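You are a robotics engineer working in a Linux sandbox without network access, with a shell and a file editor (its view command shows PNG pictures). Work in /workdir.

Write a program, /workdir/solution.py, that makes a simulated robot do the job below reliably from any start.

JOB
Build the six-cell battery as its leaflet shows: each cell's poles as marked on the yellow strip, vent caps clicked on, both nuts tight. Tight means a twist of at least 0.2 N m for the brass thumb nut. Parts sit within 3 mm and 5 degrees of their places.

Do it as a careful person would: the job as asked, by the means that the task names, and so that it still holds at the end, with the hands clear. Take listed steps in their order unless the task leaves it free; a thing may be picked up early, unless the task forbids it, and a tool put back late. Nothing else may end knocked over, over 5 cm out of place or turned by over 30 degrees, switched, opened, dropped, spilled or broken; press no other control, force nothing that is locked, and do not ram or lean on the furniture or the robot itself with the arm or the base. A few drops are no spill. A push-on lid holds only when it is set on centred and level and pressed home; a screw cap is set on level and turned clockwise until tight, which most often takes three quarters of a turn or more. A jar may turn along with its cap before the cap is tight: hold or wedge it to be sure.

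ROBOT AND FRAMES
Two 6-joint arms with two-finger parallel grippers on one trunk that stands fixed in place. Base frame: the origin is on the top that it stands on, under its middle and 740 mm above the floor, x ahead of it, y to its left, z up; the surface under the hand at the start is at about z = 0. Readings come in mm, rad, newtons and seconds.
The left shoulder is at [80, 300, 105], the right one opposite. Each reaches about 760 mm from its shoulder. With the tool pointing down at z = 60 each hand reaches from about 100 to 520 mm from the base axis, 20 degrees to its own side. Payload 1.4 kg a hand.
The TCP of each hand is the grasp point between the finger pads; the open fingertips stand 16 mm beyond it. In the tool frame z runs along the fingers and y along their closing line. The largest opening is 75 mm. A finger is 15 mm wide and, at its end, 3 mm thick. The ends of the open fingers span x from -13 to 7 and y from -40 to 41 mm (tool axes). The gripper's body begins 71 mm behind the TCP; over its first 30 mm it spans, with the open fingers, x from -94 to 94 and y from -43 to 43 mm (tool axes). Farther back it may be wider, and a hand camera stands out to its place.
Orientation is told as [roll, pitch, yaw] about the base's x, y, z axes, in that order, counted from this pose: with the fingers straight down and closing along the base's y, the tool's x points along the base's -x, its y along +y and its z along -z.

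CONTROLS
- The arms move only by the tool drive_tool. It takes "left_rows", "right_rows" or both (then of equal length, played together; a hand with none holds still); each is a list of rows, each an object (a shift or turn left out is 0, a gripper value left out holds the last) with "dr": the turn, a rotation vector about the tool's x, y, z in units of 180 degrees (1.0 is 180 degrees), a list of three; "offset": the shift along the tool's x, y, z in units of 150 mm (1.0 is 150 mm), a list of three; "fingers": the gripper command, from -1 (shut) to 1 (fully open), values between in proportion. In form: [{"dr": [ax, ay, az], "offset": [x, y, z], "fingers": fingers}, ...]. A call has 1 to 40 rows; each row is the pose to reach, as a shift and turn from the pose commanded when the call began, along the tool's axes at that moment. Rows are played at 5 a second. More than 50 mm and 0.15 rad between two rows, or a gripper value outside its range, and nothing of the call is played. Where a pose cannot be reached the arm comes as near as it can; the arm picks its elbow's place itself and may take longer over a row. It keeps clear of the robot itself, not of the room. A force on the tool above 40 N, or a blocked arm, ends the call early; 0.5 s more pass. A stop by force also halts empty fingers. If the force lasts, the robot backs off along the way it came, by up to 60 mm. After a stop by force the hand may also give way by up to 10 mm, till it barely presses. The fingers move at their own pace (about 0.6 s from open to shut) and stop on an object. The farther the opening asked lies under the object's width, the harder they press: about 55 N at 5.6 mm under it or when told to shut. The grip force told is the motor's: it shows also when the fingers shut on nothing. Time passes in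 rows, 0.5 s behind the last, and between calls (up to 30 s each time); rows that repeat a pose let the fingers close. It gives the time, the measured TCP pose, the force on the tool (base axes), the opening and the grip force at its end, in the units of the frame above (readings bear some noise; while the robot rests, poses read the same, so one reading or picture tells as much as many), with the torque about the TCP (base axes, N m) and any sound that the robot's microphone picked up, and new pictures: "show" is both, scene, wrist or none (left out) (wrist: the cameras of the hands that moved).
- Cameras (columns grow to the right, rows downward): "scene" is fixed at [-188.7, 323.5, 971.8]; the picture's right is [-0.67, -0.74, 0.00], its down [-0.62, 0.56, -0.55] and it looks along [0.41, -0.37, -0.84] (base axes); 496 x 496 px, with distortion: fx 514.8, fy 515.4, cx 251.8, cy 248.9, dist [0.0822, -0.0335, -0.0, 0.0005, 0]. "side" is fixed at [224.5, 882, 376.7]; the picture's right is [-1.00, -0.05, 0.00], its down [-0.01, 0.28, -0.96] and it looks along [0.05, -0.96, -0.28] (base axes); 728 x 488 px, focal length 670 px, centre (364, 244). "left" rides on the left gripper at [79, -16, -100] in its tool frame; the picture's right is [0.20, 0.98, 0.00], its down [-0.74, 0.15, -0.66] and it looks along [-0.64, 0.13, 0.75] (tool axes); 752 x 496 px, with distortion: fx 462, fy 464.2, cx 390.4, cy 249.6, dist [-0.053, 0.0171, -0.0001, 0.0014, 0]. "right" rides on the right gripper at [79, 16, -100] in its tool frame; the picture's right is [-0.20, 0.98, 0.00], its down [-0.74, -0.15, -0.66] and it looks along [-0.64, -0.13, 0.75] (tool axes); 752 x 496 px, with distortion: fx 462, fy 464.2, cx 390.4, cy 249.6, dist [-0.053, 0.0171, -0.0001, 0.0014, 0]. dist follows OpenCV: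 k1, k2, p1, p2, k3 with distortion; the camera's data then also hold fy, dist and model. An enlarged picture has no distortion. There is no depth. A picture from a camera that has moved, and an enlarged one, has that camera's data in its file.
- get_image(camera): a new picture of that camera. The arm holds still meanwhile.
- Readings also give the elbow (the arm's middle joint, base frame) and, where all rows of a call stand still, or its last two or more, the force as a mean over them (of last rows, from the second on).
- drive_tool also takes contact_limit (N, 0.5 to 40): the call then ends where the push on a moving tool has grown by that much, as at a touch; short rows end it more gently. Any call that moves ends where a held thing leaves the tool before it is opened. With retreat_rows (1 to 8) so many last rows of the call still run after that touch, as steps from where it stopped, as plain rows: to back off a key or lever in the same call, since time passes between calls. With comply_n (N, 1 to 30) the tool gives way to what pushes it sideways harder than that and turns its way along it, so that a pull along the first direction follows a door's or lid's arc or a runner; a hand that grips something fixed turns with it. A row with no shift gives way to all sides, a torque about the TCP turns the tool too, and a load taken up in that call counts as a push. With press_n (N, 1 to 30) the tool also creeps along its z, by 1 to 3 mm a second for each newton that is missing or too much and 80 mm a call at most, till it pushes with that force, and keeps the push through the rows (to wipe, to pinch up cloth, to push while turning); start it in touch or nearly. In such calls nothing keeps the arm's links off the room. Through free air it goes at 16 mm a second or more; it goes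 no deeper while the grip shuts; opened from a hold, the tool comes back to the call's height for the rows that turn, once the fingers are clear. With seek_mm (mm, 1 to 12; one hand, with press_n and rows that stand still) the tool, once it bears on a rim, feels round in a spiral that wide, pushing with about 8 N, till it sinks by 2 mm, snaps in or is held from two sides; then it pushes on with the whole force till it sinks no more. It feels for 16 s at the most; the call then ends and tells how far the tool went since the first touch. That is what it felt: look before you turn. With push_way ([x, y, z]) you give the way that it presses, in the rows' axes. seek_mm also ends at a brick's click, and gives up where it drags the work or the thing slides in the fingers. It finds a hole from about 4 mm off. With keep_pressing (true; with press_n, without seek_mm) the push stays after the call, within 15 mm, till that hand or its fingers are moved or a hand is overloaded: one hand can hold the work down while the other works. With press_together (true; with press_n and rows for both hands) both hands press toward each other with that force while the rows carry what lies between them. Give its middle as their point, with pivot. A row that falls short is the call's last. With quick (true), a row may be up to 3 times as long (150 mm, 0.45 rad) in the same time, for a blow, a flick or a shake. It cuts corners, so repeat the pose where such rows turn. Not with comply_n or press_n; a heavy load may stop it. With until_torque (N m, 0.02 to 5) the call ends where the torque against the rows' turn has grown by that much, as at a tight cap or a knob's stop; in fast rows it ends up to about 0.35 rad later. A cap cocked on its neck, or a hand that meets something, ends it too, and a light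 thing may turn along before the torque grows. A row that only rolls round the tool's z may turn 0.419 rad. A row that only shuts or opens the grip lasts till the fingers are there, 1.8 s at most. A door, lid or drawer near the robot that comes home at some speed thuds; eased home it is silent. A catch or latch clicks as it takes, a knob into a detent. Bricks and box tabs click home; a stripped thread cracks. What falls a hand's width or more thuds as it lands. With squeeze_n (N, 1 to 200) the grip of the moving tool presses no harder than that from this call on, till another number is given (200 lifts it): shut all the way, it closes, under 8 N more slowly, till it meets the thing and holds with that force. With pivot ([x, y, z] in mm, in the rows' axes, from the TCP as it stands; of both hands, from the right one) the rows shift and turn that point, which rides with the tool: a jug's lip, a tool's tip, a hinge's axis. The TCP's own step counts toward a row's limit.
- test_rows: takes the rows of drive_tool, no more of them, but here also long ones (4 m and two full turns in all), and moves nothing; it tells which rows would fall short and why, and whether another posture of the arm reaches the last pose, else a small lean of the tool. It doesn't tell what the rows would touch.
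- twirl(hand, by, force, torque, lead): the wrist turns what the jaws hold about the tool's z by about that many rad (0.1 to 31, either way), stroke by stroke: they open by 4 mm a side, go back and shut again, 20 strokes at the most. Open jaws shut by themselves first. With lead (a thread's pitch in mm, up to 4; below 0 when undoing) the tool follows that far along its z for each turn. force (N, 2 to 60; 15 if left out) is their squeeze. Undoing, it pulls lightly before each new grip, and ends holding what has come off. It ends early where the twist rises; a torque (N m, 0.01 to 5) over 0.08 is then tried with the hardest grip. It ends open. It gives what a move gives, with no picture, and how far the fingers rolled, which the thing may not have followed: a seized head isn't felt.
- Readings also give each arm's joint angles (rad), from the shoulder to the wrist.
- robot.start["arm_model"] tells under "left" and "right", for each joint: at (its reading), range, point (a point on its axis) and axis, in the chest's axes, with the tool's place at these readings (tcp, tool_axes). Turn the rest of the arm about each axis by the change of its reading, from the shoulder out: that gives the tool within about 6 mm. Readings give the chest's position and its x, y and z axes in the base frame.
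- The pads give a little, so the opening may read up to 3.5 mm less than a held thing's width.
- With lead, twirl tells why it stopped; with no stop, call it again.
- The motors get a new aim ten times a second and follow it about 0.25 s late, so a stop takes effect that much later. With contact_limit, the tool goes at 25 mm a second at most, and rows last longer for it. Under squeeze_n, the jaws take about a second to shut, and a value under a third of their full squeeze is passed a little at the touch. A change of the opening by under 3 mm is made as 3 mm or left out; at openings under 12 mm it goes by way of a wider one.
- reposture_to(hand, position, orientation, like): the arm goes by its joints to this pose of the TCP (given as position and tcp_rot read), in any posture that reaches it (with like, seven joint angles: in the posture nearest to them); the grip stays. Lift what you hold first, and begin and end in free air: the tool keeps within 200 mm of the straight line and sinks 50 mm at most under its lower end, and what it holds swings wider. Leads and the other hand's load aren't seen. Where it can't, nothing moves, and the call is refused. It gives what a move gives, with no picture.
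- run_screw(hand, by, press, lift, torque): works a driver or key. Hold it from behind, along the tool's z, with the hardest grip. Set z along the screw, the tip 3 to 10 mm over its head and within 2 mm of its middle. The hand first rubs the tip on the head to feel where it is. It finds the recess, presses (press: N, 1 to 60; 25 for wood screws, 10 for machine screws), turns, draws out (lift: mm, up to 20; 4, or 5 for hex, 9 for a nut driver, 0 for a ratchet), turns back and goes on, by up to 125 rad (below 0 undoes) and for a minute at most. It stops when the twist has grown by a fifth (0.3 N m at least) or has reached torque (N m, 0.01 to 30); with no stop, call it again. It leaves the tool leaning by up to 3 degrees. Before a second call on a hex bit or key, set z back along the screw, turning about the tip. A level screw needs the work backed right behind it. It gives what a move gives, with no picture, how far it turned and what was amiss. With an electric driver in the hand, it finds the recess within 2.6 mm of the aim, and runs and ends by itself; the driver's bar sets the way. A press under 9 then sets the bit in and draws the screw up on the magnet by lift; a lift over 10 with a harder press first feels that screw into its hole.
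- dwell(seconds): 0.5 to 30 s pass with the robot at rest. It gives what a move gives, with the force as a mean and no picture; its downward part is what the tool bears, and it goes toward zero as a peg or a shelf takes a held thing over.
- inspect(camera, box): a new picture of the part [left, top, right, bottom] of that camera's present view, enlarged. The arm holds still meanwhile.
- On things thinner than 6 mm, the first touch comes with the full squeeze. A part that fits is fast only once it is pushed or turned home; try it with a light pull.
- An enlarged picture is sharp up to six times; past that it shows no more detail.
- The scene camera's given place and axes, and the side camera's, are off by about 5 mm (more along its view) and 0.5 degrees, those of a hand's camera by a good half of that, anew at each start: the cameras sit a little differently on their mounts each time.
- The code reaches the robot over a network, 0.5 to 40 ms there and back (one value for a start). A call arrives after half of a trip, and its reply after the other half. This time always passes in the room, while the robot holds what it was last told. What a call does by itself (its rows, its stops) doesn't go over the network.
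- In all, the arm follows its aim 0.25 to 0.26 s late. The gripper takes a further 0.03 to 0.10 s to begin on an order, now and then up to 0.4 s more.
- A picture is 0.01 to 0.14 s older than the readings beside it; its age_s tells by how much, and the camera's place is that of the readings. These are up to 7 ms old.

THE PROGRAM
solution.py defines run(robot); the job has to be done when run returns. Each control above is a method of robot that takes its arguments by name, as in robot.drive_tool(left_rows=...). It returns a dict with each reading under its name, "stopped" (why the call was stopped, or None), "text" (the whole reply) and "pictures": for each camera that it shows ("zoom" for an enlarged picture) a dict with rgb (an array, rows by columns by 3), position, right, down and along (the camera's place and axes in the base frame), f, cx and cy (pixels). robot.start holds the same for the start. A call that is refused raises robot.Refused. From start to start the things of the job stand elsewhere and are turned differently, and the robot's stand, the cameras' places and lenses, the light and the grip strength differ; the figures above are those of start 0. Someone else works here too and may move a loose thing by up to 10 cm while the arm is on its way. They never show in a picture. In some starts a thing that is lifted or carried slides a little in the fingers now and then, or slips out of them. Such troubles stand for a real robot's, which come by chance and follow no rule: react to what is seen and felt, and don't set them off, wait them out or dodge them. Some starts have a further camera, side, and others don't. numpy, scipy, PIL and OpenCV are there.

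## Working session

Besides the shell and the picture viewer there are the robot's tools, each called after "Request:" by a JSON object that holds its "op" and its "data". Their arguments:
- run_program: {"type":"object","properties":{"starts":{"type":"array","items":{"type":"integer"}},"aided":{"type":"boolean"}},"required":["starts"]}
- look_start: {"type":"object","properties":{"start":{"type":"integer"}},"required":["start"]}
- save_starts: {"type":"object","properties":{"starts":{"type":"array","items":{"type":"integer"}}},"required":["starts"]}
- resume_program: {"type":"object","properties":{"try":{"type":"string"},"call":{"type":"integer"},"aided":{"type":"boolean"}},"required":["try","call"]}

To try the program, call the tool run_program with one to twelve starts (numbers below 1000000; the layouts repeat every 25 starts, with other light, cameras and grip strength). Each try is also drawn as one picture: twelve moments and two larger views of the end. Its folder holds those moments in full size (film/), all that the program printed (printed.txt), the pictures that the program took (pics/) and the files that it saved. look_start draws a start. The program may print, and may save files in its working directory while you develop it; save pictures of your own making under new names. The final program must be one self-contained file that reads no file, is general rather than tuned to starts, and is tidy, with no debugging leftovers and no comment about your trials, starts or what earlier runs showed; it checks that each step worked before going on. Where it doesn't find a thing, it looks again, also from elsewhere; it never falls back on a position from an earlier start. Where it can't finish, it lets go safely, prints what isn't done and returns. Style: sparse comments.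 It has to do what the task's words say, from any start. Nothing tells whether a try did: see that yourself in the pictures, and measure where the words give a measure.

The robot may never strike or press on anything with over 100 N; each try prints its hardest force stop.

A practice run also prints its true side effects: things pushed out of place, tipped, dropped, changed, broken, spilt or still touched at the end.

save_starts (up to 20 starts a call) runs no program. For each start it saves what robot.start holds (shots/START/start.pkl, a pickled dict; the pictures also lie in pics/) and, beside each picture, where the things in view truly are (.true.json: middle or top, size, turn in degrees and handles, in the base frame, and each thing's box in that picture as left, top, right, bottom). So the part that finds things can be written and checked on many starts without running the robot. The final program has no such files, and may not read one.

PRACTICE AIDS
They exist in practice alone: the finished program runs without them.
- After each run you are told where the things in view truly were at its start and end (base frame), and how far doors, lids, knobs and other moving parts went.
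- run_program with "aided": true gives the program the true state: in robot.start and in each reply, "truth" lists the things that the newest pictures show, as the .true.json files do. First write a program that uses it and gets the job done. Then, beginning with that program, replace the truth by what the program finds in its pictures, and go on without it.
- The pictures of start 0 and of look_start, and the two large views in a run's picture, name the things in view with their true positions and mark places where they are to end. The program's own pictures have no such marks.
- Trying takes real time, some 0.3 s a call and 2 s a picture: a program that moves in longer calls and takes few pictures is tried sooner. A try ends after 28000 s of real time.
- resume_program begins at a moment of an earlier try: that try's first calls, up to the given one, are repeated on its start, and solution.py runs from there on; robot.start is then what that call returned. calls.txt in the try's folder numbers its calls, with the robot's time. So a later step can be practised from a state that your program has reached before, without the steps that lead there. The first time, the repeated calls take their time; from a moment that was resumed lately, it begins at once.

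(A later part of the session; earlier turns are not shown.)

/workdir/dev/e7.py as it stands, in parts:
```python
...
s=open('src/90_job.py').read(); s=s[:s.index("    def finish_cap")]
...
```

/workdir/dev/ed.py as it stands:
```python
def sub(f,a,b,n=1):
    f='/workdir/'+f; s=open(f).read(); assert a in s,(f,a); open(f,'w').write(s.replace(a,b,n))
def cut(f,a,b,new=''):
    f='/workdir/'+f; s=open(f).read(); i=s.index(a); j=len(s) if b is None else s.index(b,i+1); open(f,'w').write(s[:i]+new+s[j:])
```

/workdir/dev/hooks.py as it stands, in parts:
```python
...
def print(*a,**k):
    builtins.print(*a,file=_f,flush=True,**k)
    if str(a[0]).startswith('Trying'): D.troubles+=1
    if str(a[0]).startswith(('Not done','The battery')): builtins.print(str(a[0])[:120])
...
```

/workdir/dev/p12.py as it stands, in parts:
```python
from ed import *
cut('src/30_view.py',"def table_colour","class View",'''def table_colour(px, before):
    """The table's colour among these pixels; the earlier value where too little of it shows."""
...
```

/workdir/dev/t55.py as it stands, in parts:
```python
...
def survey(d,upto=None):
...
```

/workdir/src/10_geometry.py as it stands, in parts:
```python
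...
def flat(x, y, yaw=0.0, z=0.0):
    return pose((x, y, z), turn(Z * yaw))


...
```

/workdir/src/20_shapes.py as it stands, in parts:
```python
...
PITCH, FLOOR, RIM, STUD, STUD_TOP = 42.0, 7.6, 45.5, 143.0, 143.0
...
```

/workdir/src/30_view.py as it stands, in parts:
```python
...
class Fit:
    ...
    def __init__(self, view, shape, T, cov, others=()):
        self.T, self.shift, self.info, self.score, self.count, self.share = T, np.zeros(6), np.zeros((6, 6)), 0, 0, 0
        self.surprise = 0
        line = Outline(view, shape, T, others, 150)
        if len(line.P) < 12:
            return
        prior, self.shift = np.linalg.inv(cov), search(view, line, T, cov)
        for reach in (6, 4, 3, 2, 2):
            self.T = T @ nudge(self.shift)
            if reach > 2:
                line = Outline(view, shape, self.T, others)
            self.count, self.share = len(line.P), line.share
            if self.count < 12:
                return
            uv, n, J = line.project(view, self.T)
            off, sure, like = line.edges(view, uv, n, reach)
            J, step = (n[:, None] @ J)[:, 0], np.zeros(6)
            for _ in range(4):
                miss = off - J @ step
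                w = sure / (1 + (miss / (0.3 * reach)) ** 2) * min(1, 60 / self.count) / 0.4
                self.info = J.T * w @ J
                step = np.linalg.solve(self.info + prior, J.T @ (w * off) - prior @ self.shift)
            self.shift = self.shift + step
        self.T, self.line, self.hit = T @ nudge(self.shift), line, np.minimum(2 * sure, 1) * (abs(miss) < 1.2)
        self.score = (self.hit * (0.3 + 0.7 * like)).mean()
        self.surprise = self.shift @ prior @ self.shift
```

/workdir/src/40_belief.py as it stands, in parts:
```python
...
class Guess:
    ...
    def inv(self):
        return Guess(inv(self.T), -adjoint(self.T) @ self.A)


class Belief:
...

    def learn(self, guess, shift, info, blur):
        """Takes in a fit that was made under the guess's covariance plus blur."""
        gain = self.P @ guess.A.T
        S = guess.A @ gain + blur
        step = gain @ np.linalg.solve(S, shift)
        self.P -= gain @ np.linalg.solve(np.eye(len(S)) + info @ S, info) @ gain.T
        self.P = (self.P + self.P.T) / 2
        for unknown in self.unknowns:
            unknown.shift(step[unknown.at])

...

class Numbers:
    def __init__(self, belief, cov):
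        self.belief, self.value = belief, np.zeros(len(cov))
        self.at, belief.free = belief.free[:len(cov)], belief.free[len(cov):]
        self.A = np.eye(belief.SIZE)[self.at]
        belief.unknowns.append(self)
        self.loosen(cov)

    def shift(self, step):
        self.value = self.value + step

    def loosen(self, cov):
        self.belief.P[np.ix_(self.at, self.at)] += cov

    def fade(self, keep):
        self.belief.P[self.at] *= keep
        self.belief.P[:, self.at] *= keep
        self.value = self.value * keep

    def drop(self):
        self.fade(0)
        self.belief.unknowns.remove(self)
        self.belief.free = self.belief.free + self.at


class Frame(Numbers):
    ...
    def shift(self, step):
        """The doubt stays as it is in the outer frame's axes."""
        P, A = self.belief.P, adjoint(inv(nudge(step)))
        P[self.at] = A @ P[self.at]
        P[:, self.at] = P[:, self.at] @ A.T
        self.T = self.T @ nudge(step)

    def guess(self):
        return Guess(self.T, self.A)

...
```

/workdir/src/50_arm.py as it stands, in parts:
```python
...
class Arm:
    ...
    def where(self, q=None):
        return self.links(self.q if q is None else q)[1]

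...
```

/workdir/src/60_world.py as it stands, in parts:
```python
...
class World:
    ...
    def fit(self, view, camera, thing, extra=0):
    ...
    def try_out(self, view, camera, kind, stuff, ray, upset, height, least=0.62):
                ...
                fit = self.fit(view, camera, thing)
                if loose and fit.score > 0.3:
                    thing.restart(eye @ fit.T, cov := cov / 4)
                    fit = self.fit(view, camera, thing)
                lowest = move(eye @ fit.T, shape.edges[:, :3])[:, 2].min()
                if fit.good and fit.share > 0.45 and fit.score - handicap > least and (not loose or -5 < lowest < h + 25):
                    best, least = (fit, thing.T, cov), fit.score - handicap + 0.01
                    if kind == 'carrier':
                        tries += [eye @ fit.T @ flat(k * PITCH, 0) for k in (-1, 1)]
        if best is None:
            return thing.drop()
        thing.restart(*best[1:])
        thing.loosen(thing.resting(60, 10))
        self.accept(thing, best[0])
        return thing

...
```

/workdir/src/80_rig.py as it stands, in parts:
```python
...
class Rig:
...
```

```bash
cd /workdir; cat dev/ed.py dev/t55.py dev/t57.py dev/mk.sh; grep -n "\.learn(\|\.measure(" src/*.py dev/hooks.py dev/replay.py; cat dev/hooks.py dev/replay.py
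```

```text
def sub(f,a,b,n=1):
    f='/workdir/'+f; s=open(f).read(); assert a in s,(f,a); open(f,'w').write(s.replace(a,b,n))
def cut(f,a,b,new=''):
    f='/workdir/'+f; s=open(f).read(); i=s.index(a); j=len(s) if b is None else s.index(b,i+1); open(f,'w').write(s[:i]+new+s[j:])
from replay import *
def survey(d,upto=None):
    F=Fake(d); st=int(d.split('start')[1])%25; start=ld(f'/workdir/shots/{st}/start.pkl'); tr={}
    for f in glob.glob(f'/workdir/shots/{st}/pics/*.true.json'):
        for t in json.load(open(f))['things']: tr[(t['name'],*t['centre'])]=t
    for nm in ('scene','left','right'):
        f=f'{d}/pics/000_{nm}.png'; j=json.load(open(f[:-4]+'.json')); j['rgb']=cv2.imread(f)[:,:,::-1]; start['pictures'][nm]=j
    F.start=start; job=Job(F); rig=job.rig; old=load(sorted(glob.glob(d+'/job*.pkl'))[0])
    for a,o in zip(rig.arms,old.rig.arms):
        a.chain=o.chain; a.stand.T=pose(a.chain.base); a.q=a.first=next(l['q0'] for l in F.log if l['arm']==a.name)
    if upto is None: upto=min(60,min(l['n'] for l in F.log if l['w']<60 and l['held']))
    ns=sorted(n for n in F.files if n<upto); it=iter(ns); pic=rig.picture; rig.glide=lambda *a,**k:None
    def p(arm,**k): F.goto(job,next(it)); return pic(arm,**k)
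    rig.picture=p; rig.wake(); rig.picture=pic; bad=0; sur=[]; t0=time.process_time()
    for n in it:
        arm=F.goto(job,n); zoom='zoom' in F.files[n]
        v=rig.picture(arm,box=[0,0,1,1] if zoom else None); good=rig.take_in(v,arm.camera if arm else rig.scene.guess,(),10 if arm else 30)
        sur+=[t.fit.surprise for t in good if t.fit]
    E=[]
    for kind,T in truth(tr.values()):
        c=[t.T[:2,3]-T[:2,3] for t in job.world.all(kind)]; e=min(c,key=norm) if c else [99,99]
        if norm(e)<30: E.append(e)
    E=np.array(E)
    print(d[-12:],len(ns),'%.0fs'%(time.process_time()-t0),'things',len(job.world.things),'n',len(E),'mean',E.mean(0).round(1),'rms %.1f'%np.sqrt((E**2).sum(1).mean()),'sd %.1f'%np.sqrt(E.var(0).sum()),'surprise',len(sur),np.percentile(sur,[50,90]).round(1),[nudge_of(pose(-a.chain.base)@a.stand.T)[:3].round() for a in rig.arms],[(a.bend.value[:6]*1000).round() for a in rig.arms][1],flush=True)
    return job
if __name__=='__main__':
    for d in sys.argv[1:]: survey(d)
import t55
from t55 import *
old=World.accept
def acc(s,t,f):
    old(s,t,f); print('%s %.2f/%.0f n%d'%(t.kind[:3],f.score,f.surprise,f.count)+('!!'+str(f.shift[:3].round(1)) if f.surprise>6 else ''),end='; ')
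World.accept=acc
ot=Rig.take_in
def ti(s,v,*a):
    print('\n',s.robot.n,os.path.basename(s.robot.files[s.robot.n])[4:-4],end=': '); r=ot(s,v,*a); print('| scene',(nudge_of(inv(s.frames['scene'].given)@s.scene.T)*(1,1,1,57,57,57)).round(1),end=''); return r
Rig.take_in=ti
survey(sys.argv[1])
#!/bin/bash
# mk.sh [extra dev files]: builds solution.py
cd /workdir; cat src/*.py > solution.py; for f in "$@"; do cat dev/$f.py >> solution.py; done; python3 -m py_compile solution.py && wc -l solution.py
src/40_belief.py:43:        self.learn(guess, S @ np.linalg.solve(S + np.linalg.inv(info), miss), info, 1e-6 * np.eye(len(miss)))
src/60_world.py:158:        self.belief.learn(fit.guess, fit.shift, fit.info, fit.blur)
src/80_rig.py:211:                    self.belief.learn(guess, fit.shift, fit.info, blur)
src/90_job.py:137:        self.belief.measure(Guess(None, rows @ part.A), misses, [0.3, 0.01, 0.01][:len(rows)])
src/90_job.py:264:        self.belief.measure(Guess(None, off.A[:2]), -nudge_of(off.T)[:2], [0.6, 0.6])


# ======== dev hooks
import pickle, time, os, traceback, gzip
np.set_printoptions(precision=2, suppress=True, linewidth=200)
import sys, types, builtins
_m=types.ModuleType('sol'); sys.modules['sol']=_m
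for _k,_v in list(globals().items()):
    if isinstance(_v,type) and _v.__module__==__name__: _v.__module__='sol'; setattr(_m,_k,_v)
_f=open('log.txt','w')
def print(*a,**k):
    builtins.print(*a,file=_f,flush=True,**k)
    if str(a[0]).startswith('Trying'): D.troubles+=1
    if str(a[0]).startswith(('Not done','The battery')): builtins.print(str(a[0])[:120])
class D: troubles=0; patience=9; most=1900; n=0; t=0; pics=0; save=True; truth=None; verbose=True; t0=time.time(); log=[]; tints=[]
def canvas(v):
    im=np.clip(v.rgb[:,:,::-1],0,255).astype(np.uint8).copy(); im[v.clear==0]=im[v.clear==0]//2+np.uint8([40,0,40]); return im
def draw(im,v,fit,txt):
    if not hasattr(fit,'line'): return
    uv=v.pixels(move(fit.T,fit.line.P))
    for p,h in zip(uv,fit.hit): cv2.circle(im,tuple(int(x) for x in np.round(p*16)),13,(0,255,0) if h>.5 else (255,0,255),-1,cv2.LINE_AA,4)
    cv2.putText(im,txt,tuple(int(x) for x in uv.mean(0)+[10,-10]),0,.5,(255,255,0) if fit.good else (0,0,255),1,cv2.LINE_AA)
class Spy:
    def __init__(s,r): s.r=r; s.start=r.start; s.Refused=r.Refused
    def __getattr__(s,k):
        f=getattr(s.r,k)
        def g(**kw):
            r=f(**kw); D.n+=1; D.t=r.get('time_s',D.t); D.last=r
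            if r.get('truth'): D.truth=r['truth']
            if r.get('stopped'): print('   STOP',D.n,r['stopped'])
            for l in r['text'].split('\n'):
                if 'sound' in l.lower() or 'heard' in l.lower(): print('   SOUND',D.n,l[:150])
            return r
        return g
def wrapm(cls,name):
    def deco(f):
        old=getattr(cls,name); setattr(cls,name,lambda s,*a,**k:f(old,s,*a,**k))
    return deco
FITS={}
@wrapm(World,'fit')
def _(old,s,view,camera,thing,*a):
    f=old(s,view,camera,thing,*a)
    if hasattr(f,'line') and not view.fixed and f.hit.mean()>.6 and f.count>20 and norm(f.T[:3,3])<260:
        uv,n,_=f.line.project(view,f.T); k=np.nonzero(f.hit>.7)[0][::3]; D.tints.append(np.c_[f.line.inner[k],tint(view.at(view.rgb,(uv-2.5*n)[k]))].astype(np.float16))
    if thing not in FITS or f.score>FITS[thing].score or f.good: FITS[thing]=f
    return f
@wrapm(World,'forget')
def _(old,s,t): print('   forget',t.kind,t.where()[:3,3]); return old(s,t)
@wrapm(World,'enter')
def _(old,s,t): print('   found',t.kind,t.middle()[:2].round(),'z %.0f up'%t.middle()[2],t.where()[2,:3],'%.2f'%t.fit.score,'call',D.n); return old(s,t)
@wrapm(Rig,'take_in')
def _(old,s,view,*a,**k):
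    FITS.clear(); r=old(s,view,*a,**k)
    if D.save:
        im=canvas(view)
        for t,f in FITS.items(): draw(im,view,f,'%s %.2f'%(t.kind[:3],f.score))
        cv2.putText(im,str(D.n),(5,20),0,.7,(255,255,255),2); cv2.imwrite('v%04d.jpg'%D.n,im,[1,80])
    if D.verbose: print('   look',D.n,'S' if view.fixed else 'W',' '.join('%s%s%.0f'%(t.kind[:3],'=' if f.good else '!',100*f.score) for t,f in FITS.items()))
    return r
@wrapm(Rig,'drive')
def _(old,s,arm,C,**k):
    q,c=arm.q.copy(),arm.aimed.copy(); b=(arm.band.copy(),arm.sag(arm.q).copy())
    try: return old(s,arm,C,**k)
    finally: D.log.append(dict(n=D.n,t=D.t,arm=arm.name,q0=q,c0=c,C=np.array(C)[-4:],rows=len(C),q=arm.q.copy(),band=b[0],sag=b[1],F=arm.force,Tq=arm.torque,w=arm.width,held=arm.held and arm.held.kind))
@wrapm(Rig,'settle')
def _(old,s,arm,goal,point,within,*a,**k):
    e=lambda:np.r_[move(goal,point)-move(arm.where(),point),turn_of(goal@inv(arm.where()))/DEG]; e0=e(); n=D.n; r=old(s,arm,goal,point,within,*a,**k)
    if D.verbose: print('   settle',n,D.n-n,e0.round(1),'->',e().round(1),r)
    return r
def dump(obj,name):
    rig=getattr(obj,'rig',obj); r=rig.robot; rig.robot=None
    for v in rig.frames.values(): v.rgb=v.code=None
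    try: pickle.dump((obj,D.n),gzip.open(name,"wb",1))
    finally: rig.robot=r
def save_world(rig,robot):
    W=rig.world
    pickle.dump(robot.start.get('truth'),open('truth.pkl','wb'))
    pickle.dump(dict(things=[(t.kind,t.where()) for t in W.shown()],floor=W.floor.__dict__,strip=W.strip,marks=W.marks,arms=[dict(stand=a.stand.T,bend=a.bend.value,mount=a.mount.T) for a in rig.arms]),open('world.pkl','wb'))
def tell(cls,name,fmt):
    @wrapm(cls,name)
    def _(old,s,*a,**k):
        t=time.process_time(); n=D.n
        r=old(s,*a,**k); x=fmt(s,r,*a)
        if x is not None: print('  %s %d-%d %.1fs'%(name,n,D.n,time.process_time()-t),x)
        return r
def tiltof(T): return np.degrees(np.arcsin(np.clip(-T[2,0],-1,1)))
tell(Planner,'choose',lambda s,r,*a:'none' if r[0]==np.inf else 'cost %.1f %s %s at %s -> %s'%(r[0],r[1].name,r[2].kind,r[2].where()[:2,3].round(),[(p.name,*p.where()[:2,3].round().tolist(),round(lean(p.T)/DEG)) if p.holder is None else p.name for p in r[3]]))
tell(Job,'hold',lambda s,r,arm,p:'w %.1f q %s'%(arm.width,arm.q))
tell(Job,'take',lambda s,r,arm,p,l:'w %.1f in hand %s %s'%(arm.width,p.T[:3,3],p.T[:3,2]))
tell(Job,'insert',lambda s,r,arm,p,pl,seat:'%s %s off %s rel %s F %s q %s'%(pl.name,r,np.array(s.offset(p,seat())),p.where()[:3,3]-seat()[:3,3],arm.force,arm.q))
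tell(Job,'check',lambda s,r,arm,p,pl,t:'%s off %s rel %s'%(pl.name,np.array(s.offset(p,pl.where()@t)),(inv(pl.where())@p.where())[:3,3]))
tell(Space,'route',lambda s,r,*a:'margin %.0f'%(r[1]*18) if r[1]<1 else None)
@wrapm(Job,'advance')
def _(old,s):
    if D.n>D.most or D.troubles>D.patience: raise SystemError('too long')
    dump(s,'job%04d.pkl'%D.n); print('ADVANCE',D.n,'t=%.0f'%D.t,'cpu=%.0f'%time.process_time(),'done',sum(bool(p.part) for l in s.steps for p in l),'things',len(s.world.things)); return old(s)
def resumed(robot,path):
    job,D.n=pickle.load(gzip.open(path)); job.rig.robot=Spy(robot)
    for t in job.world.things: t.shape=SHAPES[t.kind]; t.__dict__.setdefault('misses',0); t.__dict__.setdefault('sightings',5)
    for a in job.rig.arms: a.__dict__.setdefault('adrift',False); a.__dict__.setdefault('refused',[])
    job.world.__dict__.setdefault('upsets',[]); job.__dict__.setdefault('doubt',False); job.__dict__.setdefault('whole',set(FALLEN)); job.planner.__dict__.setdefault('barred',[]); job.planner.__dict__.setdefault('askew',False)
    for l in job.steps:
        for p in l: p.__dict__.setdefault('rest',p.T)
    for i,t in list(enumerate(job.world.things))[::-1]:
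        if t.holder is None and any(o.kind==t.kind and norm(o.middle()-t.middle())<8 for o in job.world.things[:i]): job.world.things.remove(t); t.drop()
    want=[float(l.split()[1]) for l in open(os.path.dirname(path)+'/calls.txt') if l.split()[0]==str(D.n)][0]; D.t=robot.start['time_s']
    if abs(want-D.t)>.25: raise SystemError('replay diverged %.1f %.1f'%(want,D.t))
    for a in job.rig.arms: a.read(robot.start)
    return job
def play(job):
    try:
        try: job.build()
        except Trouble as e: print('Giving up:',e); builtins.print('Giving up:',e)
        job.finish()
    except Exception as e: print(traceback.format_exc()); builtins.print(repr(e))
    print('END',D.n,D.t,'real %.0f'%(time.time()-D.t0)); finish(job)
TQ=[]
@wrapm(Job,'torque')
def _(old,s,*a):
    r=old(s,*a); TQ.append(r); return r
def _w(s,r,arm,nut,*a):
    t=np.array(TQ); TQ.clear(); return 'torque %.2f h %.2f %s'%(r,nut.T[2,3]-NUT_SEAT,(100*t).round().astype(int))
tell(Job,'wring',_w)
tell(Planner,'stroke',lambda s,r,*a:'%s %d deg tilt %.0f'%(r[0].name,5*len(r[1])-5,tiltof(r[1][0])))
@wrapm(Job,'screw')
def _(old,s,p,l):
    dump(s,'job%04d.pkl'%D.n); print('SCREW',p.name,l,D.n,D.t); return old(s,p,l)
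@wrapm(Job,'recover')
def _(old,s):
    dump(s,'job%04d.pkl'%D.n); print('RECOVER',D.n,D.t,[(a.name,a.where()[:3,3].round(),a.width) for a in s.rig.arms if abs(a.q-a.rest).max()>.1]); return old(s)
def finish(job):
    pickle.dump(D.log,open('log.pkl','wb')); dump(job,'end.pkl')
    if D.tints: np.save('tints.npy',np.vstack(D.tints))
@wrapm(Job,'watch')
def _(old,s,arm,part,place):
    r=old(s,arm,part,place)
    if place.holder and part.kind in ('cover','nut'):
        b=place.base().guess(); c=s.belief.cov((b@(inv(b.T)@part.where())).inv()@part.guess()); d=np.sqrt(np.diag(c)); n=nudge_of(inv(place.where())@part.where())
        print('   watch',r,'sd',d[:3],d[3:]/DEG,'rel',n[:3],n[3:]/DEG)
    return r
from lib import *
import json
class Fake:
    def __init__(s,d):
        s.d=d; calls=[l.split() for l in open(d+'/calls.txt') if l.split()[0].isdigit()]
        s.log=ld(d+'/log.pkl'); first=s.log[0]['n']
        ns=[int(c[0]) for c in calls if c[3] in('get_image','inspect') and int(c[0])>=first-1]
        fs=sorted(glob.glob(d+'/pics/*.png'),key=lambda f:int(os.path.basename(f).split('_')[0])); fs=[f for f in fs if not os.path.basename(f).startswith('000')]
        s.files=dict(zip(ns[::-1],fs[::-1])); s.n=None
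    def shot(s):
        f=s.files[s.n]; j=json.load(open(f[:-4]+'.json')); j['rgb']=cv2.imread(f)[:,:,::-1]; return j
    def get_image(s,camera): return dict(pictures={camera:s.shot()})
    def inspect(s,camera,box): return dict(pictures=dict(zoom=s.shot()))
    def goto(s,job,n):
        s.n=n; job.rig.robot=s; last=None
        for a in job.rig.arms:
            e=[l for l in s.log if l['arm']==a.name and l['n']<n]
            if e:
                if abs(a.q-e[-1]['q']).max()>2e-4: a.slack.fade(0.); a.slack.T=np.eye(4); a.slack.loosen(a.SLACK)
                a.q,a.width=e[-1]['q'],e[-1]['w']
        name=os.path.basename(s.files[n])[:-4].split('_',1)[1]
        return {a.name:a for a in job.rig.arms}.get(name)
def load(f):
    job,n=ldz(f)
    for t in job.world.things: t.shape=SHAPES[t.kind]; t.__dict__.setdefault('misses',0); t.__dict__.setdefault('sightings',5)
    job.world.__dict__.setdefault('upsets',[])
    for a in job.rig.arms: a.__dict__.setdefault('adrift',False); a.__dict__.setdefault('refused',[])
    return job
```

```bash
cd /workdir/dev; cat > p13.py <<'E'
from ed import *
cut('src/40_belief.py','    def learn(self, guess, shift, info, blur):','class Numbers:','''    def learn(self, guess, pull, info, blur=0):
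        """Takes in evidence on the guess's nudge, in information form. blur is the evidence's own doubt."""
        gain = self.P @ guess.A.T
        gain, spare = gain @ np.linalg.inv(np.eye(len(info)) + info @ (guess.A @ gain + blur)), gain
        self.P -= gain @ info @ spare.T
        self.P = (self.P + self.P.T) / 2
        step = gain @ pull
        for unknown in self.unknowns:
            unknown.shift(step[unknown.at])

    def measure(self, guess, miss, noise):
        """Takes in a direct reading of what the guess's rows stand for."""
        info = np.diag(np.asarray(noise, float) ** -2)
        self.learn(guess, info @ miss, info)


''')
sub('src/40_belief.py','''        gain = self.P @ guess.A.T
        gain, spare = gain @ np.linalg.inv(np.eye(len(info)) + info @ (guess.A @ gain + blur)), gain
        self.P -= gain @ info @ spare.T
''','''        joint = self.P @ guess.A.T
        gain = joint @ np.linalg.inv(np.eye(len(info)) + info @ (guess.A @ joint + blur))
        self.P -= gain @ info @ joint.T
''')
sub('src/30_view.py',"        self.surprise = self.shift @ prior @ self.shift\n","        self.surprise, self.pull = self.shift @ prior @ self.shift, (self.info + prior) @ self.shift\n")
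sub('src/60_world.py',"self.belief.learn(fit.guess, fit.shift, fit.info, fit.blur)","self.belief.learn(fit.guess, fit.pull, fit.info, fit.blur)")
sub('src/80_rig.py',"self.belief.learn(guess, fit.shift, fit.info, blur)","self.belief.learn(guess, fit.pull, fit.info, blur)")
E
python3 p13.py; cat lib.py; export OMP_NUM_THREADS=1; (timeout 500 python3 t55.py ../runs/036_start13[5789] > /tmp/a.txt 2>&1 &  timeout 500 python3 t55.py ../runs/036_start1[12]7 ../runs/034_start10[89] > /tmp/b.txt 2>&1; wait); cat /tmp/a.txt /tmp/b.txt
```

```text
import sys,glob,pickle,time,os
sys.path.insert(0,'/workdir/dev')
_upto=os.environ.get('UPTO','99')
for _f in sorted(glob.glob('/workdir/src/*.py')):
    if os.path.basename(_f)[:2]<=_upto: exec(compile(open(_f).read(),_f,'exec'))
from mont import mont
np.set_printoptions(precision=2,suppress=True,linewidth=170)
def ld(f): return pickle.load(open(f,'rb'))
KIND={'blue cell carrier':'carrier','wet cell':'cell','cell link':'link','vent cap':'cap','clear cover':'cover'}
def truth(tr): return [(KIND.get(t['name'],'nut'),flat(*t['centre'][:2],t['yaw']*DEG)) for t in tr]
def canvas(v): 
    im=np.clip(v.rgb[:,:,::-1],0,255).astype(np.uint8).copy(); im[v.clear==0]=im[v.clear==0]//2+np.uint8([60,0,60]); return im
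def draw(im,v,fit,txt=None,k=1):
    if not hasattr(fit,'line'): return
    uv=(v.pixels(move(fit.T,fit.line.P))+.5)*k-.5
    for p,h in zip(uv,fit.hit): cv2.circle(im,tuple(np.round(p*16).astype(int)),13,(0,255,0) if h>.5 else (255,0,255),-1,cv2.LINE_AA,4)
    cv2.putText(im,txt or '%.2f'%fit.score,tuple(uv.mean(0).astype(int)+[10,-10]),0,.5,(255,255,0),1,cv2.LINE_AA)
import types,gzip
_m=types.ModuleType('sol'); sys.modules['sol']=_m; _m.__dict__.update(globals())
def ldz(f):
    try: return pickle.load(gzip.open(f))
    except gzip.BadGzipFile: return ld(f)
036_start135 20 12s things 22 n 16 mean [ 1.6 -0.4] rms 2.1 sd 1.3 surprise 137 [0.7 2.6] [array([-13.,   4.,   1.]), array([10., -2., -1.])] [  4.   5.   2.  40. -17. -18.]
036_start137 23 17s things 21 n 15 mean [1.2 1. ] rms 1.8 sd 0.9 surprise 114 [0.5 2.5] [array([12.,  3., -4.]), array([-7., -0., -0.])] [  4.  -1.  -1. -29. -28. -49.]
036_start138 27 17s things 22 n 16 mean [ 1.7 -3. ] rms 4.2 sd 2.3 surprise 138 [1.2 8.3] [array([ 1., -1.,  1.]), array([ 4., -6.,  0.])] [ -7.  15.   8.   7.  49. -46.]
036_start139 31 18s things 22 n 16 mean [ 1.9 -1.4] rms 2.8 sd 1.6 surprise 232 [0.9 8.2] [array([13., -2., -1.]), array([19., -4., -1.])] [  2.  13.   2.  76.  -8. -70.]
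036_start117 31 22s things 20 n 14 mean [ 0.5 -1. ] rms 1.5 sd 1.1 surprise 163 [0.4 1.8] [array([10.,  1.,  0.]), array([-13.,  -3.,  -0.])] [  1.  -1.  -4. -48.   5. -61.]
036_start127 18 14s things 22 n 16 mean [-2.5 -2.8] rms 4.3 sd 2.0 surprise 138 [0.4 3.5] [array([-13.,   2.,  -3.]), array([ 2., -2., -3.])] [ -6.   0.   5.  19.  31. -12.]
034_start108 26 17s things 22 n 16 mean [ 0.8 -1.1] rms 1.6 sd 0.8 surprise 149 [0.5 2.7] [array([-3., -6.,  0.]), array([-7., -1., -0.])] [  2.  13.   3. -32.  -0.  14.]
034_start109 34 18s things 20 n 14 mean [-1.1 -3.5] rms 3.8 sd 0.7 surprise 237 [0.4 1.9] [array([ 8., -3., -0.]), array([ 2., -3., -2.])] [  8.  11.  -1.  17. -36. -10.]
```

```bash
cd /workdir/dev; export OMP_NUM_THREADS=1; (python3 t57.py ../runs/036_start138 > /tmp/a.txt 2>&1 & python3 t57.py ../runs/036_start139 > /tmp/b.txt 2>&1; wait); cut -c1-520 /tmp/a.txt; echo; cut -c1-520 /tmp/b.txt
```

```text
 11 scene: lea 0.86/7 n222!![ 19.3   5.  -18.3]; car 0.64/6 n260!![41.6  0.5  2.7]; cov 0.96/1 n260; lin 0.82/0 n230; lin 0.94/2 n205; lin 0.91/1 n219; | scene [  0.4  -1.  -14.1   0.7   0.1  -0. ]
 12 zoom: cel 0.78/1 n159; cel 0.82/2 n212; cel 0.87/1 n212; | scene [  0.9  -1.9 -15.2   0.3  -0.1   0.1]
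 13 zoom: car 0.68/2 n260; cov 0.86/5 n260; lin 0.88/0 n230; lea 0.76/2 n61; cap 0.71/1 n60; cap 0.63/1 n59; cap 0.75/0 n30; nut 0.79/1 n76; | scene [  1.2  -1.8 -11.2   0.2  -0.2   0.1]
 14 zoom: lin 0.43/0 n219; lin 0.67/0 n219; | scene [  1.2  -2.1 -11.6   0.2  -0.2   0.1]
 15 zoom: car 0.71/1 n260; cel 0.68/1 n223; cel 0.68/0 n212; cel 0.65/0 n212; cel 0.76/3 n198; | scene [  1.6  -2.  -11.5   0.2  -0.3   0.2]
 16 zoom: cov 0.85/0 n63; lin 0.81/0 n230; nut 0.91/0 n24; lea 0.88/1 n35; lin 0.92/0 n232; cap 0.82/0 n60; | scene [  1.7  -2.  -11.5   0.2  -0.4   0.2]
 17 zoom: cel 0.76/0 n212; cel 0.83/0 n212; lea 0.97/7 n50!![ 1.7 -4.1 -2.1]; | scene [  1.7  -2.2 -12.3   0.1  -0.3   0.2]
 18 zoom: cel 0.67/0 n212; cel 0.75/0 n171; | scene [  1.8  -2.2 -12.5   0.1  -0.4   0.2]
 19 zoom: cel 0.83/0 n178; cel 0.85/0 n111; | scene [  1.7  -2.2 -12.5   0.1  -0.4   0.2]
 20 zoom: lin 0.68/0 n209; lin 0.48/0 n176; | scene [  1.7  -2.4 -12.6   0.1  -0.4   0.2]
 21 zoom: car 0.69/0 n260; cov 0.86/1 n225; cel 0.73/0 n192; cel 0.59/0 n112; cel 0.71/0 n56; nut 0.82/1 n76; cap 0.68/0 n59; cap 0.67/0 n60; | scene [  1.8  -2.4 -12.    0.1  -0.4   0.2]
 22 zoom: lin 0.92/0 n232; nut 0.76/0 n21; | scene [  1.8  -2.4 -12.    0.1  -0.4   0.2]
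 23 zoom: cov 0.81/1 n125; cap 0.83/0 n60; lea 0.83/1 n135; | scene [  1.9  -2.3 -11.7   0.1  -0.4   0.2]
 25 left: car 0.80/1 n260; cel 0.73/11 n162!![-2.6 -2.3  1.6]; cel 0.74/2 n212; cov 0.84/7 n132!![-1.9  0.7  1.7]; cel 0.47/2 n64; lin 0.79/2 n232; lin 0.74/1 n232; lin 0.87/1 n197; lin 0.63/0 n99; nut 0.90/1 n90; lin 0.76/0 n206; cap 0.85/0 n60; cap 0.84/1 n60; | scene [  1.5  -1.7 -12.1   0.1  -0.4   0.3]
 27 left: car 0.80/3 n260; cel 0.61/4 n120; cel 0.71/9 n205!![-0.8 -1.2  1.1]; cel 0.65/3 n182; cov 0.78/3 n223; cel 0.70/1 n208; lin 0.72/1 n121; lin 0.68/2 n232; lin 0.77/0 n196; lin 0.70/0 n128; nut 0.92/0 n84; | scene [  2.9  -0.7 -12.4   0.1  -0.4   0.1]
 29 left: car 0.87/8 n260!![-4.3  2.1 -1.8]; cov 0.78/12 n225!![ 1.2 -1.4  3.2]; cel 0.80/9 n219!![ 1.9 -1.4  0.6]; cel 0.71/1 n212; cel 0.87/2 n91; cel 0.74/1 n62; lin 0.81/2 n233; lin 0.66/1 n210; nut 0.48/7 n62!![-7.  10.7  7.3]; cap 0.81/1 n48; | scene [  1.8  -1.  -12.4   0.1  -0.4   0.1]
 32 right: car 0.79/2 n260; cel 0.67/12 n186!![1.6 1.1 3.4]; cel 0.84/5 n216; cel 0.66/3 n194; cel 0.68/3 n153; lin 0.83/3 n222; nut 0.83/2 n75; cap 0.82/0 n60; | scene [  2.   -1.  -12.4   0.1  -0.4   0.1]
 34 right: car 0.80/12 n238!![ -5.2   3.8 -12.4]; cov 0.88/17 n102!![1.3 2.5 1. ]; lin 0.74/6 n158!![-2.   1.7  0.3]; lin 0.83/2 n228; lin 0.81/0 n188; cap 0.82/3 n60; cap 0.65/6 n60!![-1.5  1.6  0.8]; cap 0.70/1 n42; nut 0.87/1 n25; | scene [ -3.6   0.2 -11.6   0.1  -0.3   0.4]
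 36 right: car 0.78/3 n247; cel 0.68/21 n209!![1.8 0.9 2.8]; cel 0.81/5 n193; cel 0.79/2 n121; cel 0.60/3 n79; cel 0.69/1 n138; nut 0.72/0 n69; | scene [ -3.9   0.  -11.8   0.1  -0.3   0.4]
 38 right: car 0.81/1 n176; cel 0.72/14 n196!![-1.5  0.9  1.6]; cov 0.79/22 n107!![ 2.2 -0.7  3.4]; cel 0.76/2 n211; cel 0.68/0 n173; cel 0.57/1 n61; nut 0.83/1 n42; | scene [ -3.7  -0.2 -11.5   0.1  -0.3   0.4]
 40 right: car 0.81/3 n187; cel 0.76/8 n196!![-1.   0.4  0.9]; cov 0.76/18 n111!![ 1.5 -0.7  3.3]; cel 0.79/2 n211; cel 0.69/0 n178; cel 0.64/0 n88; nut 0.80/1 n44; | scene [ -4.2  -0.3 -11.3   0.1  -0.3   0.4]
 42 right: car 0.80/1 n178; cel 0.76/8 n196!![-0.9  0.7  0.8]; cov 0.81/16 n78!![ 1.1 -0.5  3.1]; cel 0.77/1 n211; cel 0.66/0 n175; cel 0.66/0 n96; nut 0.80/1 n42; | scene [ -4.   -0.2 -11.2   0.1  -0.3   0.4]
 44 right: car 0.83/5 n114; cel 0.74/16 n164!![-1.   0.5  1.3]; cel 0.73/1 n53; cel 0.77/5 n195; cel 0.64/1 n165; cov 0.82/8 n49!![ 0.7 -0.2  1.6]; nut 0.82/1 n23; | scene [ -4.   -0.  -11.1   0.1  -0.3   0.4]036_start138 27 23s things 22 n 16 mean [ 1.7 -3. ] rms 4.2 sd 2.3 surprise 138 [1.2 8.3] [array([ 1., -1.,  1.]), array([ 4., -6.,  0.])] [ -7.  15.   8.   7.  49. -46.]


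 11 scene: lea 0.91/2 n222; car 0.73/8 n260!![44.1  1.6  3. ]; cel 0.69/1 n212; cel 0.66/1 n188; cel 0.71/0 n212; cel 0.64/0 n173; cov 0.91/0 n260; lin 0.81/3 n220; | scene [ 0.2  1.1  5.6 -0.3 -0.1  0.1]
 12 zoom: car 0.90/2 n260; cov 0.91/1 n186; cel 0.74/0 n171; cel 0.81/1 n54; lin 0.90/1 n74; lea 0.98/2 n31; lin 0.93/1 n232; lin 0.82/0 n229; lin 0.79/2 n230; cap 0.86/0 n60; cap 0.86/0 n60; cap 0.88/0 n60; cap 0.86/0 n60; cap 0.84/0 n45; nut 0.88/0 n80; nut 0.92/0 n85; | scene [ 0.   1.6  6.8 -0.3 -0.1  0.1]
 13 zoom: cov 0.91/1 n256; car 0.87/1 n161; cel 0.88/1 n212; cel 0.85/0 n212; lea 0.92/3 n97; | scene [-0.1  1.5  6.9 -0.4 -0.  -0. ]
 14 zoom: cel 0.85/0 n212; cel 0.88/1 n141; | scene [-0.1  1.3  6.7 -0.4  0.  -0. ]
 15 zoom: car 0.83/1 n91; cel 0.74/0 n138; cel 0.75/0 n163; lin 0.87/1 n220; nut 0.86/0 n80; nut 0.90/0 n85; cap 0.88/0 n60; cap 0.86/0 n60; cap 0.84/0 n60; lin 0.83/0 n219; cap 0.86/0 n60; | scene [-0.1  1.5  7.  -0.4 -0.  -0. ]
 16 zoom: cel 0.77/0 n68; lin 0.91/0 n69; | scene [-0.1  1.4  6.9 -0.4 -0.  -0. ]
 17 zoom: cov 0.88/0 n43; lin 0.76/0 n230; lin 0.78/0 n212; lin 0.91/0 n121; cap 0.88/0 n60; lea 0.98/3 n74; | scene [-0.1  1.3  6.7 -0.4 -0.  -0. ]
 19 left: car 0.85/4 n260; cov 0.90/10 n144!![3.2 0.4 2.1]; cel 0.66/21 n176!![ 1.  -4.3  2.1]; lin 0.93/1 n187; lin 0.82/0 n203; lin 0.74/0 n212; cap 0.83/0 n60; cap 0.85/0 n60; cap 0.99/0 n22; | scene [-11.4   2.7   6.3  -0.3   0.7   0.7]
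 21 left: car 0.84/1 n260; cel 0.88/9 n176!![ 0.3 -0.9  2.4]; cel 0.71/7 n148!![-0.8  0.8  0.8]; cov 0.89/3 n99; lin 0.90/2 n216; lin 0.87/1 n232; nut 0.90/0 n90; lin 0.75/1 n211; nut 0.82/0 n94; cap 0.80/0 n60; | scene [-15.5   3.    6.4  -0.3   0.9   1. ]
 23 left: car 0.74/1 n126; cel 0.73/5 n177; lin 0.67/1 n194; lin 0.81/3 n230; lin 0.90/0 n223; lin 0.77/0 n206; nut 0.87/1 n75; nut 0.89/0 n76; cap 0.71/1 n60; cap 0.84/0 n60; | scene [-12.7   4.7   5.   -0.3   0.8   0.9]
 26 right: car 0.61/7 n260!![32.4  4.5 13.6]; cov 0.87/10 n150!![ 2.  -0.3  1.9]; cel 0.53/2 n120; cel 0.58/4 n59; nut 0.74/16 n74!![-1.1  2.8  1.8]; cap 0.74/24 n60!![-1.4  2.5  1.1]; cel 0.61/15 n123!![ 0.7 -1.7  0.6]; cel 0.62/1 n154; | scene [-8.   4.9  5.2 -0.3  0.3  0.3]
 28 right: car 0.71/3 n214; cov 0.87/16 n69!![3.3 0.9 2.2]; lin 0.78/10 n204!![ 3.3 -2.9 -0.4]; lin 0.63/9 n119!![-0.6  2.   2.1]; lin 0.70/0 n221; nut 0.57/9 n75!![-1.6  0.4  2.1]; nut 0.43/1 n75; cap 0.54/2 n60; cap 0.81/1 n60; cap 0.73/1 n60; | scene [-10.1   4.6   4.2  -0.4   0.4   0.5]
 30 right: car 0.75/7 n260!![1.  0.9 1.9]; cov 0.84/16 n251!![2.8 0.8 1.6]; lin 0.88/8 n218!![0.2 1.8 0.5]; lin 0.81/1 n231; lin 0.82/0 n199; cap 0.74/1 n60; cap 0.83/0 n60; cap 0.79/1 n60; | scene [-9.5  3.9  4.5 -0.4  0.4  0.4]
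 32 right: nut 0.68/1 n50; lin 0.68/4 n207; nut 0.69/1 n75; lin 0.80/1 n99; cap 0.78/1 n60; cap 0.78/3 n60; cap 0.80/4 n60; cap 0.79/2 n60; | scene [-9.5  4.   4.3 -0.4  0.4  0.4]
 34 right: car 0.72/6 n143!![-0.4 -2.8  1.6]; lin 0.67/6 n204; lin 0.59/4 n202; nut 0.83/4 n75; cap 0.86/1 n59; nut 0.76/4 n39; cap 0.88/2 n60; cap 0.74/1 n60; cap 0.74/18 n60!![-0.8  0.3  2.6]; lin 0.91/0 n39; | scene [-9.   3.4  4.8 -0.4  0.4  0.5]
 36 right: car 0.73/2 n160; lin 0.77/3 n227; lin 0.73/2 n222; nut 0.81/1 n60; cap 0.49/3 n41; cap 0.86/1 n60; cap 0.80/1 n50; cap 0.79/2 n60; lin 0.81/1 n83; cap 0.84/1 n60; | scene [-9.   3.5  4.7 -0.4  0.4  0.5]
 37 zoom: car 0.92/4 n260; cov 0.92/2 n260; cel 0.76/0 n60; lin 0.93/0 n232; lin 0.77/0 n230; lin 0.78/0 n229; cap 0.83/0 n47; cap 0.88/0 n60; lea 0.94/5 n63; | scene [-8.9  3.6  4.9 -0.4  0.4  0.5]
 38 zoom: cel 0.87/0 n212; cel 0.82/0 n212; lea 0.95/1 n52; | scene [-9.   3.6  4.9 -0.4  0.4  0.5]
 39 zoom: cel 0.80/0 n84; lin 0.89/0 n187; cel 0.75/1 n110; lin 0.78/0 n130; nut 0.90/0 n80; nut 0.93/0 n85; cap 0.86/1 n60; cap 0.84/1 n50; cap 0.87/0 n60; cap 0.88/0 n60; | scene [-9.1  3.8  4.9 -0.4  0.4  0.5]
 40 zoom: car 0.90/4 n260; cov 0.90/0 n245; cel 0.84/0 n212; cel 0.64/3 n85; cel 0.83/0 n148; lea 0.93/1 n40; | scene [-9.2  3.8  5.1 -0.4  0.4  0.5]
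 41 zoom: car 0.89/4 n260; cov 0.92/1 n158; cel 0.75/0 n147; cel 0.81/0 n84; lin 0.86/0 n185; lin 0.92/0 n232; lin 0.73/0 n230; lin 0.80/0 n229; lin 0.74/0 n131; nut 0.90/0 n80; cel 0.85/1 n25; nut 0.93/0 n85; cap 0.86/1 n60; cap 0.83/0 n52; cap 0.87/0 n60; cap 0.84/0 n46; cap 0.88/0 n60; cap 0.88/0 n60; lea 0.97/3 n25; | scene [-9.2  3.9  5.1 -0.4  0.4  0.5]
 44 left: car 0.82/7 n260!![ 0.4  4.  -2.9]; cel 0.76/8 n129!![ 1.8 -0.1  1.1]; cov 0.81/8 n162!![-1.5  0.1  1.7]; cel 0.73/8 n153!![0.1 1.2 1.1]; cel 0.64/2 n91; lin 0.68/1 n159; lin 0.60/0 n153; nut 0.78/1 n94; cap 0.83/2 n60; nut 0.73/1 n70; | scene [-6.6  3.6  5.6 -0.4  0.3  0.4]
 47 right: lin 0.91/1 n215; lin 0.87/5 n231; lin 0.91/1 n199; cap 0.79/0 n59; cap 0.82/1 n60; | scene [-6.4  3.8  5.4 -0.4  0.3  0.4]
 49 right: car 0.68/4 n77; lin 0.68/12 n244!![-1.3  1.9  0.3]; lin 0.73/3 n215; lin 0.75/0 n186; nut 0.87/1 n76; cap 0.77/2 n60; cap 0.75/3 n60; cap 0.80/2 n60; lin 0.83/1 n50; | scene [-6.5  3.4  5.5 -0.4  0.3  0.4]
 51 right: car 0.70/1 n223; cel 0.71/28 n193!![-0.2 -2.3  2.3]; cel 0.77/6 n202!![ 1.1 -0.7  0.5]; cel 0.64/9 n203!![-0.9 -2.   0.3]; cel 0.66/8 n187!![ 2.4 -0.2  1. ]; cov 0.84/4 n30; cel 0.70/2 n60; lin 0.68/2 n56; cel 0.77/1 n132; | scene [-5.8  4.1  5.9 -0.4  0.3  0.3]
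 53 right: car 0.84/10 n260!![-1.7  0.7 -3. ]; cov 0.86/8 n209!![-0.9 -0.9  1.7]; cel 0.66/15 n189!![-0.4  0.6  1.7]; cel 0.74/3 n78; cel 0.88/2 n30; nut 0.89/2 n86; nut 0.83/2 n92; cap 0.78/7 n60!![-0.2 -0.1  1.8]; cap 0.85/2 n60; lin 0.79/2 n106; | scene [-5.6  4.   6.1 -0.4  0.2  0.3]
 55 right: car 0.79/12 n260!![ 0.1  1.  -2.6]; cov 0.78/11 n216!![-0.4 -1.   1.9]; cel 0.59/18 n158!![0.5 0.6 1.8]; cap 0.79/8 n60!![ 0.1 -0.3  1.7]; lin 0.86/1 n117; nut 0.89/0 n42; lin 0.72/1 n105; cap 0.81/0 n60; cap 0.84/1 n60; | scene [-5.8  4.   5.9 -0.4  0.3  0.3]036_start139 31 25s things 22 n 16 mean [ 1.9 -1.4] rms 2.8 sd 1.6 surprise 232 [0.9 8.2] [array([13., -2., -1.]), array([19., -4., -1.])] [  2.  13.   2.  76.  -8. -70.]
```

```bash
cd /workdir/dev; cat > p14.py <<'E'
from ed import *
sub('src/60_world.py',"tries += [eye @ fit.T @ flat(k * PITCH, 0) for k in (-1, 1)]","tries += [thing.T @ flat(*fit.shift[[0, 1, 5]]) @ flat(k * PITCH, 0) for k in (-1, 0, 1)]")
E
python3 p14.py; export OMP_NUM_THREADS=1; (timeout 550 python3 t55.py ../runs/036_start13[5789] ../runs/034_start11* > /tmp/a.txt 2>&1 &  timeout 550 python3 t55.py ../runs/036_start1[12]7 ../runs/034_start10[89] ../runs/032* > /tmp/b.txt 2>&1; wait); cat /tmp/a.txt /tmp/b.txt
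```

```text
036_start135 20 17s things 22 n 16 mean [ 1.6 -0.4] rms 2.1 sd 1.3 surprise 137 [0.7 2.6] [array([-13.,   4.,   1.]), array([10., -2., -1.])] [  4.   5.   2.  40. -17. -18.]
036_start137 23 25s things 21 n 15 mean [1.2 1. ] rms 1.8 sd 0.9 surprise 114 [0.5 2.5] [array([12.,  3., -4.]), array([-7., -0., -0.])] [  4.  -1.  -1. -29. -28. -49.]
036_start138 27 22s things 22 n 16 mean [ 1.1 -2.7] rms 3.2 sd 1.5 surprise 139 [0.5 2.1] [array([ 1., -0.,  0.]), array([ 4., -6., -2.])] [ -5.  12.   8.   8.  46. -48.]
036_start139 31 23s things 22 n 16 mean [ 1.3 -1.4] rms 2.1 sd 1.0 surprise 230 [0.5 2.8] [array([12., -2., -1.]), array([18., -4., -2.])] [  1.   9.   6.  74.  -8. -69.]
034_start110 20 115s things 21 n 15 mean [ 1.3 -0.5] rms 1.7 sd 0.9 surprise 125 [0.5 1.8] [array([-11.,   3.,  -0.]), array([10., -2., -2.])] [  3.   6.   3.  41. -15. -18.]
034_start111 29 123s things 22 n 16 mean [ 2.  -0.9] rms 2.3 sd 0.7 surprise 219 [0.4 2.1] [array([-10.,  -4.,   0.]), array([-2., -3., -3.])] [  3.   4.  -3.  -5.   5. -50.]
034_start113 19 13s things 21 n 15 mean [ 1.6 -0.5] rms 2.2 sd 1.4 surprise 121 [0.5 2.2] [array([ 3., -0., -1.]), array([ 4., -4., -2.])] [ -5.  12.   7.   9.  46. -48.]
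034_start114 22 13s things 22 n 16 mean [1.3 1. ] rms 1.9 sd 0.9 surprise 119 [0.6 3.1] [array([12., -0., -3.]), array([18., -4., -2.])] [  1.   7.   1.  77.  -2. -69.]
036_start117 31 26s things 20 n 14 mean [ 0.5 -1. ] rms 1.5 sd 1.1 surprise 163 [0.4 1.8] [array([10.,  1.,  0.]), array([-13.,  -3.,  -0.])] [  1.  -1.  -4. -48.   5. -61.]
036_start127 18 14s things 22 n 16 mean [-2.5 -2.8] rms 4.3 sd 2.0 surprise 138 [0.4 3.5] [array([-13.,   2.,  -3.]), array([ 2., -2., -3.])] [ -6.   0.   5.  19.  31. -12.]
034_start108 26 17s things 22 n 16 mean [ 0.8 -1.1] rms 1.6 sd 0.8 surprise 149 [0.5 2.7] [array([-3., -6.,  0.]), array([-7., -1., -0.])] [  2.  13.   3. -32.  -0.  14.]
034_start109 34 20s things 20 n 14 mean [-1.1 -3.5] rms 3.7 sd 0.7 surprise 237 [0.4 1.9] [array([ 8., -3., -1.]), array([ 2., -3., -2.])] [  9.  11.  -1.  17. -36. -10.]
032_start104 22 18s things 21 n 15 mean [0.6 0. ] rms 1.1 sd 0.9 surprise 114 [0.5 1.9] [array([ 5.,  1., -3.]), array([ 7., -5., -2.])] [ -2.  -0.   3.  27.  25. -86.]
032_start105 22 13s things 22 n 16 mean [ 0.2 -0.4] rms 0.8 sd 0.6 surprise 148 [0.5 1.9] [array([-17.,  -0.,   1.]), array([ 2., -3., -1.])] [ -2.   2.   5.   3.  28. -15.]
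032_start106 19 13s things 16 n 13 mean [2.4 2.9] rms 3.9 sd 1.1 surprise 94 [0.8 3.1] [array([18.,  2., -2.]), array([-4.,  3., -0.])] [  3.   3.   1. -26.  11.  16.]
032_start107 21 12s things 21 n 16 mean [1.8 1.6] rms 2.8 sd 1.4 surprise 112 [0.5 2.8] [array([ 5.,  4., -1.]), array([-12.,   0.,   0.])] [ -6.   7.   3. -53.  16.  16.]
```

```bash
cd /workdir/dev; export OMP_NUM_THREADS=1; cat > t58.py <<'E'
import t55
from t55 import *
of=World.forget
def fg(s,t): print('forget',t.kind,t.where()[:3,3],t.sightings,t.misses); of(s,t)
World.forget=fg
ot=Rig.take_in
def ti(s,v,*a):
    t=time.process_time(); r=ot(s,v,*a); print(s.robot.n,'%.1f'%(time.process_time()-t),len(r),s.world.upsets); return r
Rig.take_in=ti
survey(sys.argv[1])
E
(python3 t58.py ../runs/034_start110 > /tmp/a.txt 2>&1 & python3 t58.py ../runs/034_start111 > /tmp/b.txt 2>&1; wait); cat /tmp/a.txt /tmp/b.txt
```

```text
11 2.7 9 []
12 1.3 12 []
13 0.5 3 []
14 0.3 5 []
15 1.0 8 []
16 0.7 5 []
18 1.6 10 []
forget cap [336.97  43.2    0.  ] 4 1
20 35.4 6 [(array([336.97,  43.2 ]), 250)]
22 15.8 11 [(array([336.97,  43.2 ]), 250)]
25 35.0 10 [(array([336.97,  43.2 ]), 250)]
27 0.5 10 [(array([336.97,  43.2 ]), 250)]
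29 1.4 3 [(array([336.97,  43.2 ]), 250)]
31 14.1 8 [(array([336.97,  43.2 ]), 250)]
33 0.5 8 [(array([336.97,  43.2 ]), 250)]
35 0.5 10 [(array([336.97,  43.2 ]), 250)]
37 0.5 7 [(array([336.97,  43.2 ]), 250)]
034_start110 20 113s things 21 n 15 mean [ 1.3 -0.5] rms 1.7 sd 0.9 surprise 125 [0.5 1.8] [array([-11.,   3.,  -0.]), array([10., -2., -2.])] [  3.   6.   3.  41. -15. -18.]
11 2.3 13 []
12 0.9 15 []
13 0.6 13 []
14 0.4 3 []
15 0.5 6 []
16 0.3 7 []
18 0.5 9 []
forget cap [ 262.79 -262.38    0.  ] 4 1
20 14.2 10 [(array([ 262.79, -262.38]), 250)]
22 15.2 10 [(array([ 262.79, -262.38]), 250)]
25 28.0 9 [(array([ 262.79, -262.38]), 250)]
27 17.3 10 [(array([ 262.79, -262.38]), 250)]
29 6.6 11 [(array([ 262.79, -262.38]), 250)]
31 3.7 10 [(array([ 262.79, -262.38]), 250)]
33 4.4 10 [(array([ 262.79, -262.38]), 250)]
35 0.8 6 [(array([ 262.79, -262.38]), 250)]
36 6.4 12 [(array([ 262.79, -262.38]), 250)]
37 4.1 4 [(array([ 262.79, -262.38]), 250)]
38 0.6 12 [(array([ 262.79, -262.38]), 250)]
40 0.4 5 [(array([ 262.79, -262.38]), 250)]
42 0.2 3 [(array([ 262.79, -262.38]), 250)]
45 7.8 9 [(array([ 262.79, -262.38]), 250)]
47 6.4 10 [(array([ 262.79, -262.38]), 250)]
49 0.4 3 [(array([ 262.79, -262.38]), 250)]
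51 0.6 10 [(array([ 262.79, -262.38]), 250)]
53 0.6 9 [(array([ 262.79, -262.38]), 250)]
034_start111 29 124s things 22 n 16 mean [ 2.  -0.9] rms 2.3 sd 0.7 surprise 219 [0.4 2.1] [array([-10.,  -4.,   0.]), array([-2., -3., -3.])] [  3.   4.  -3.  -5.   5. -50.]
```

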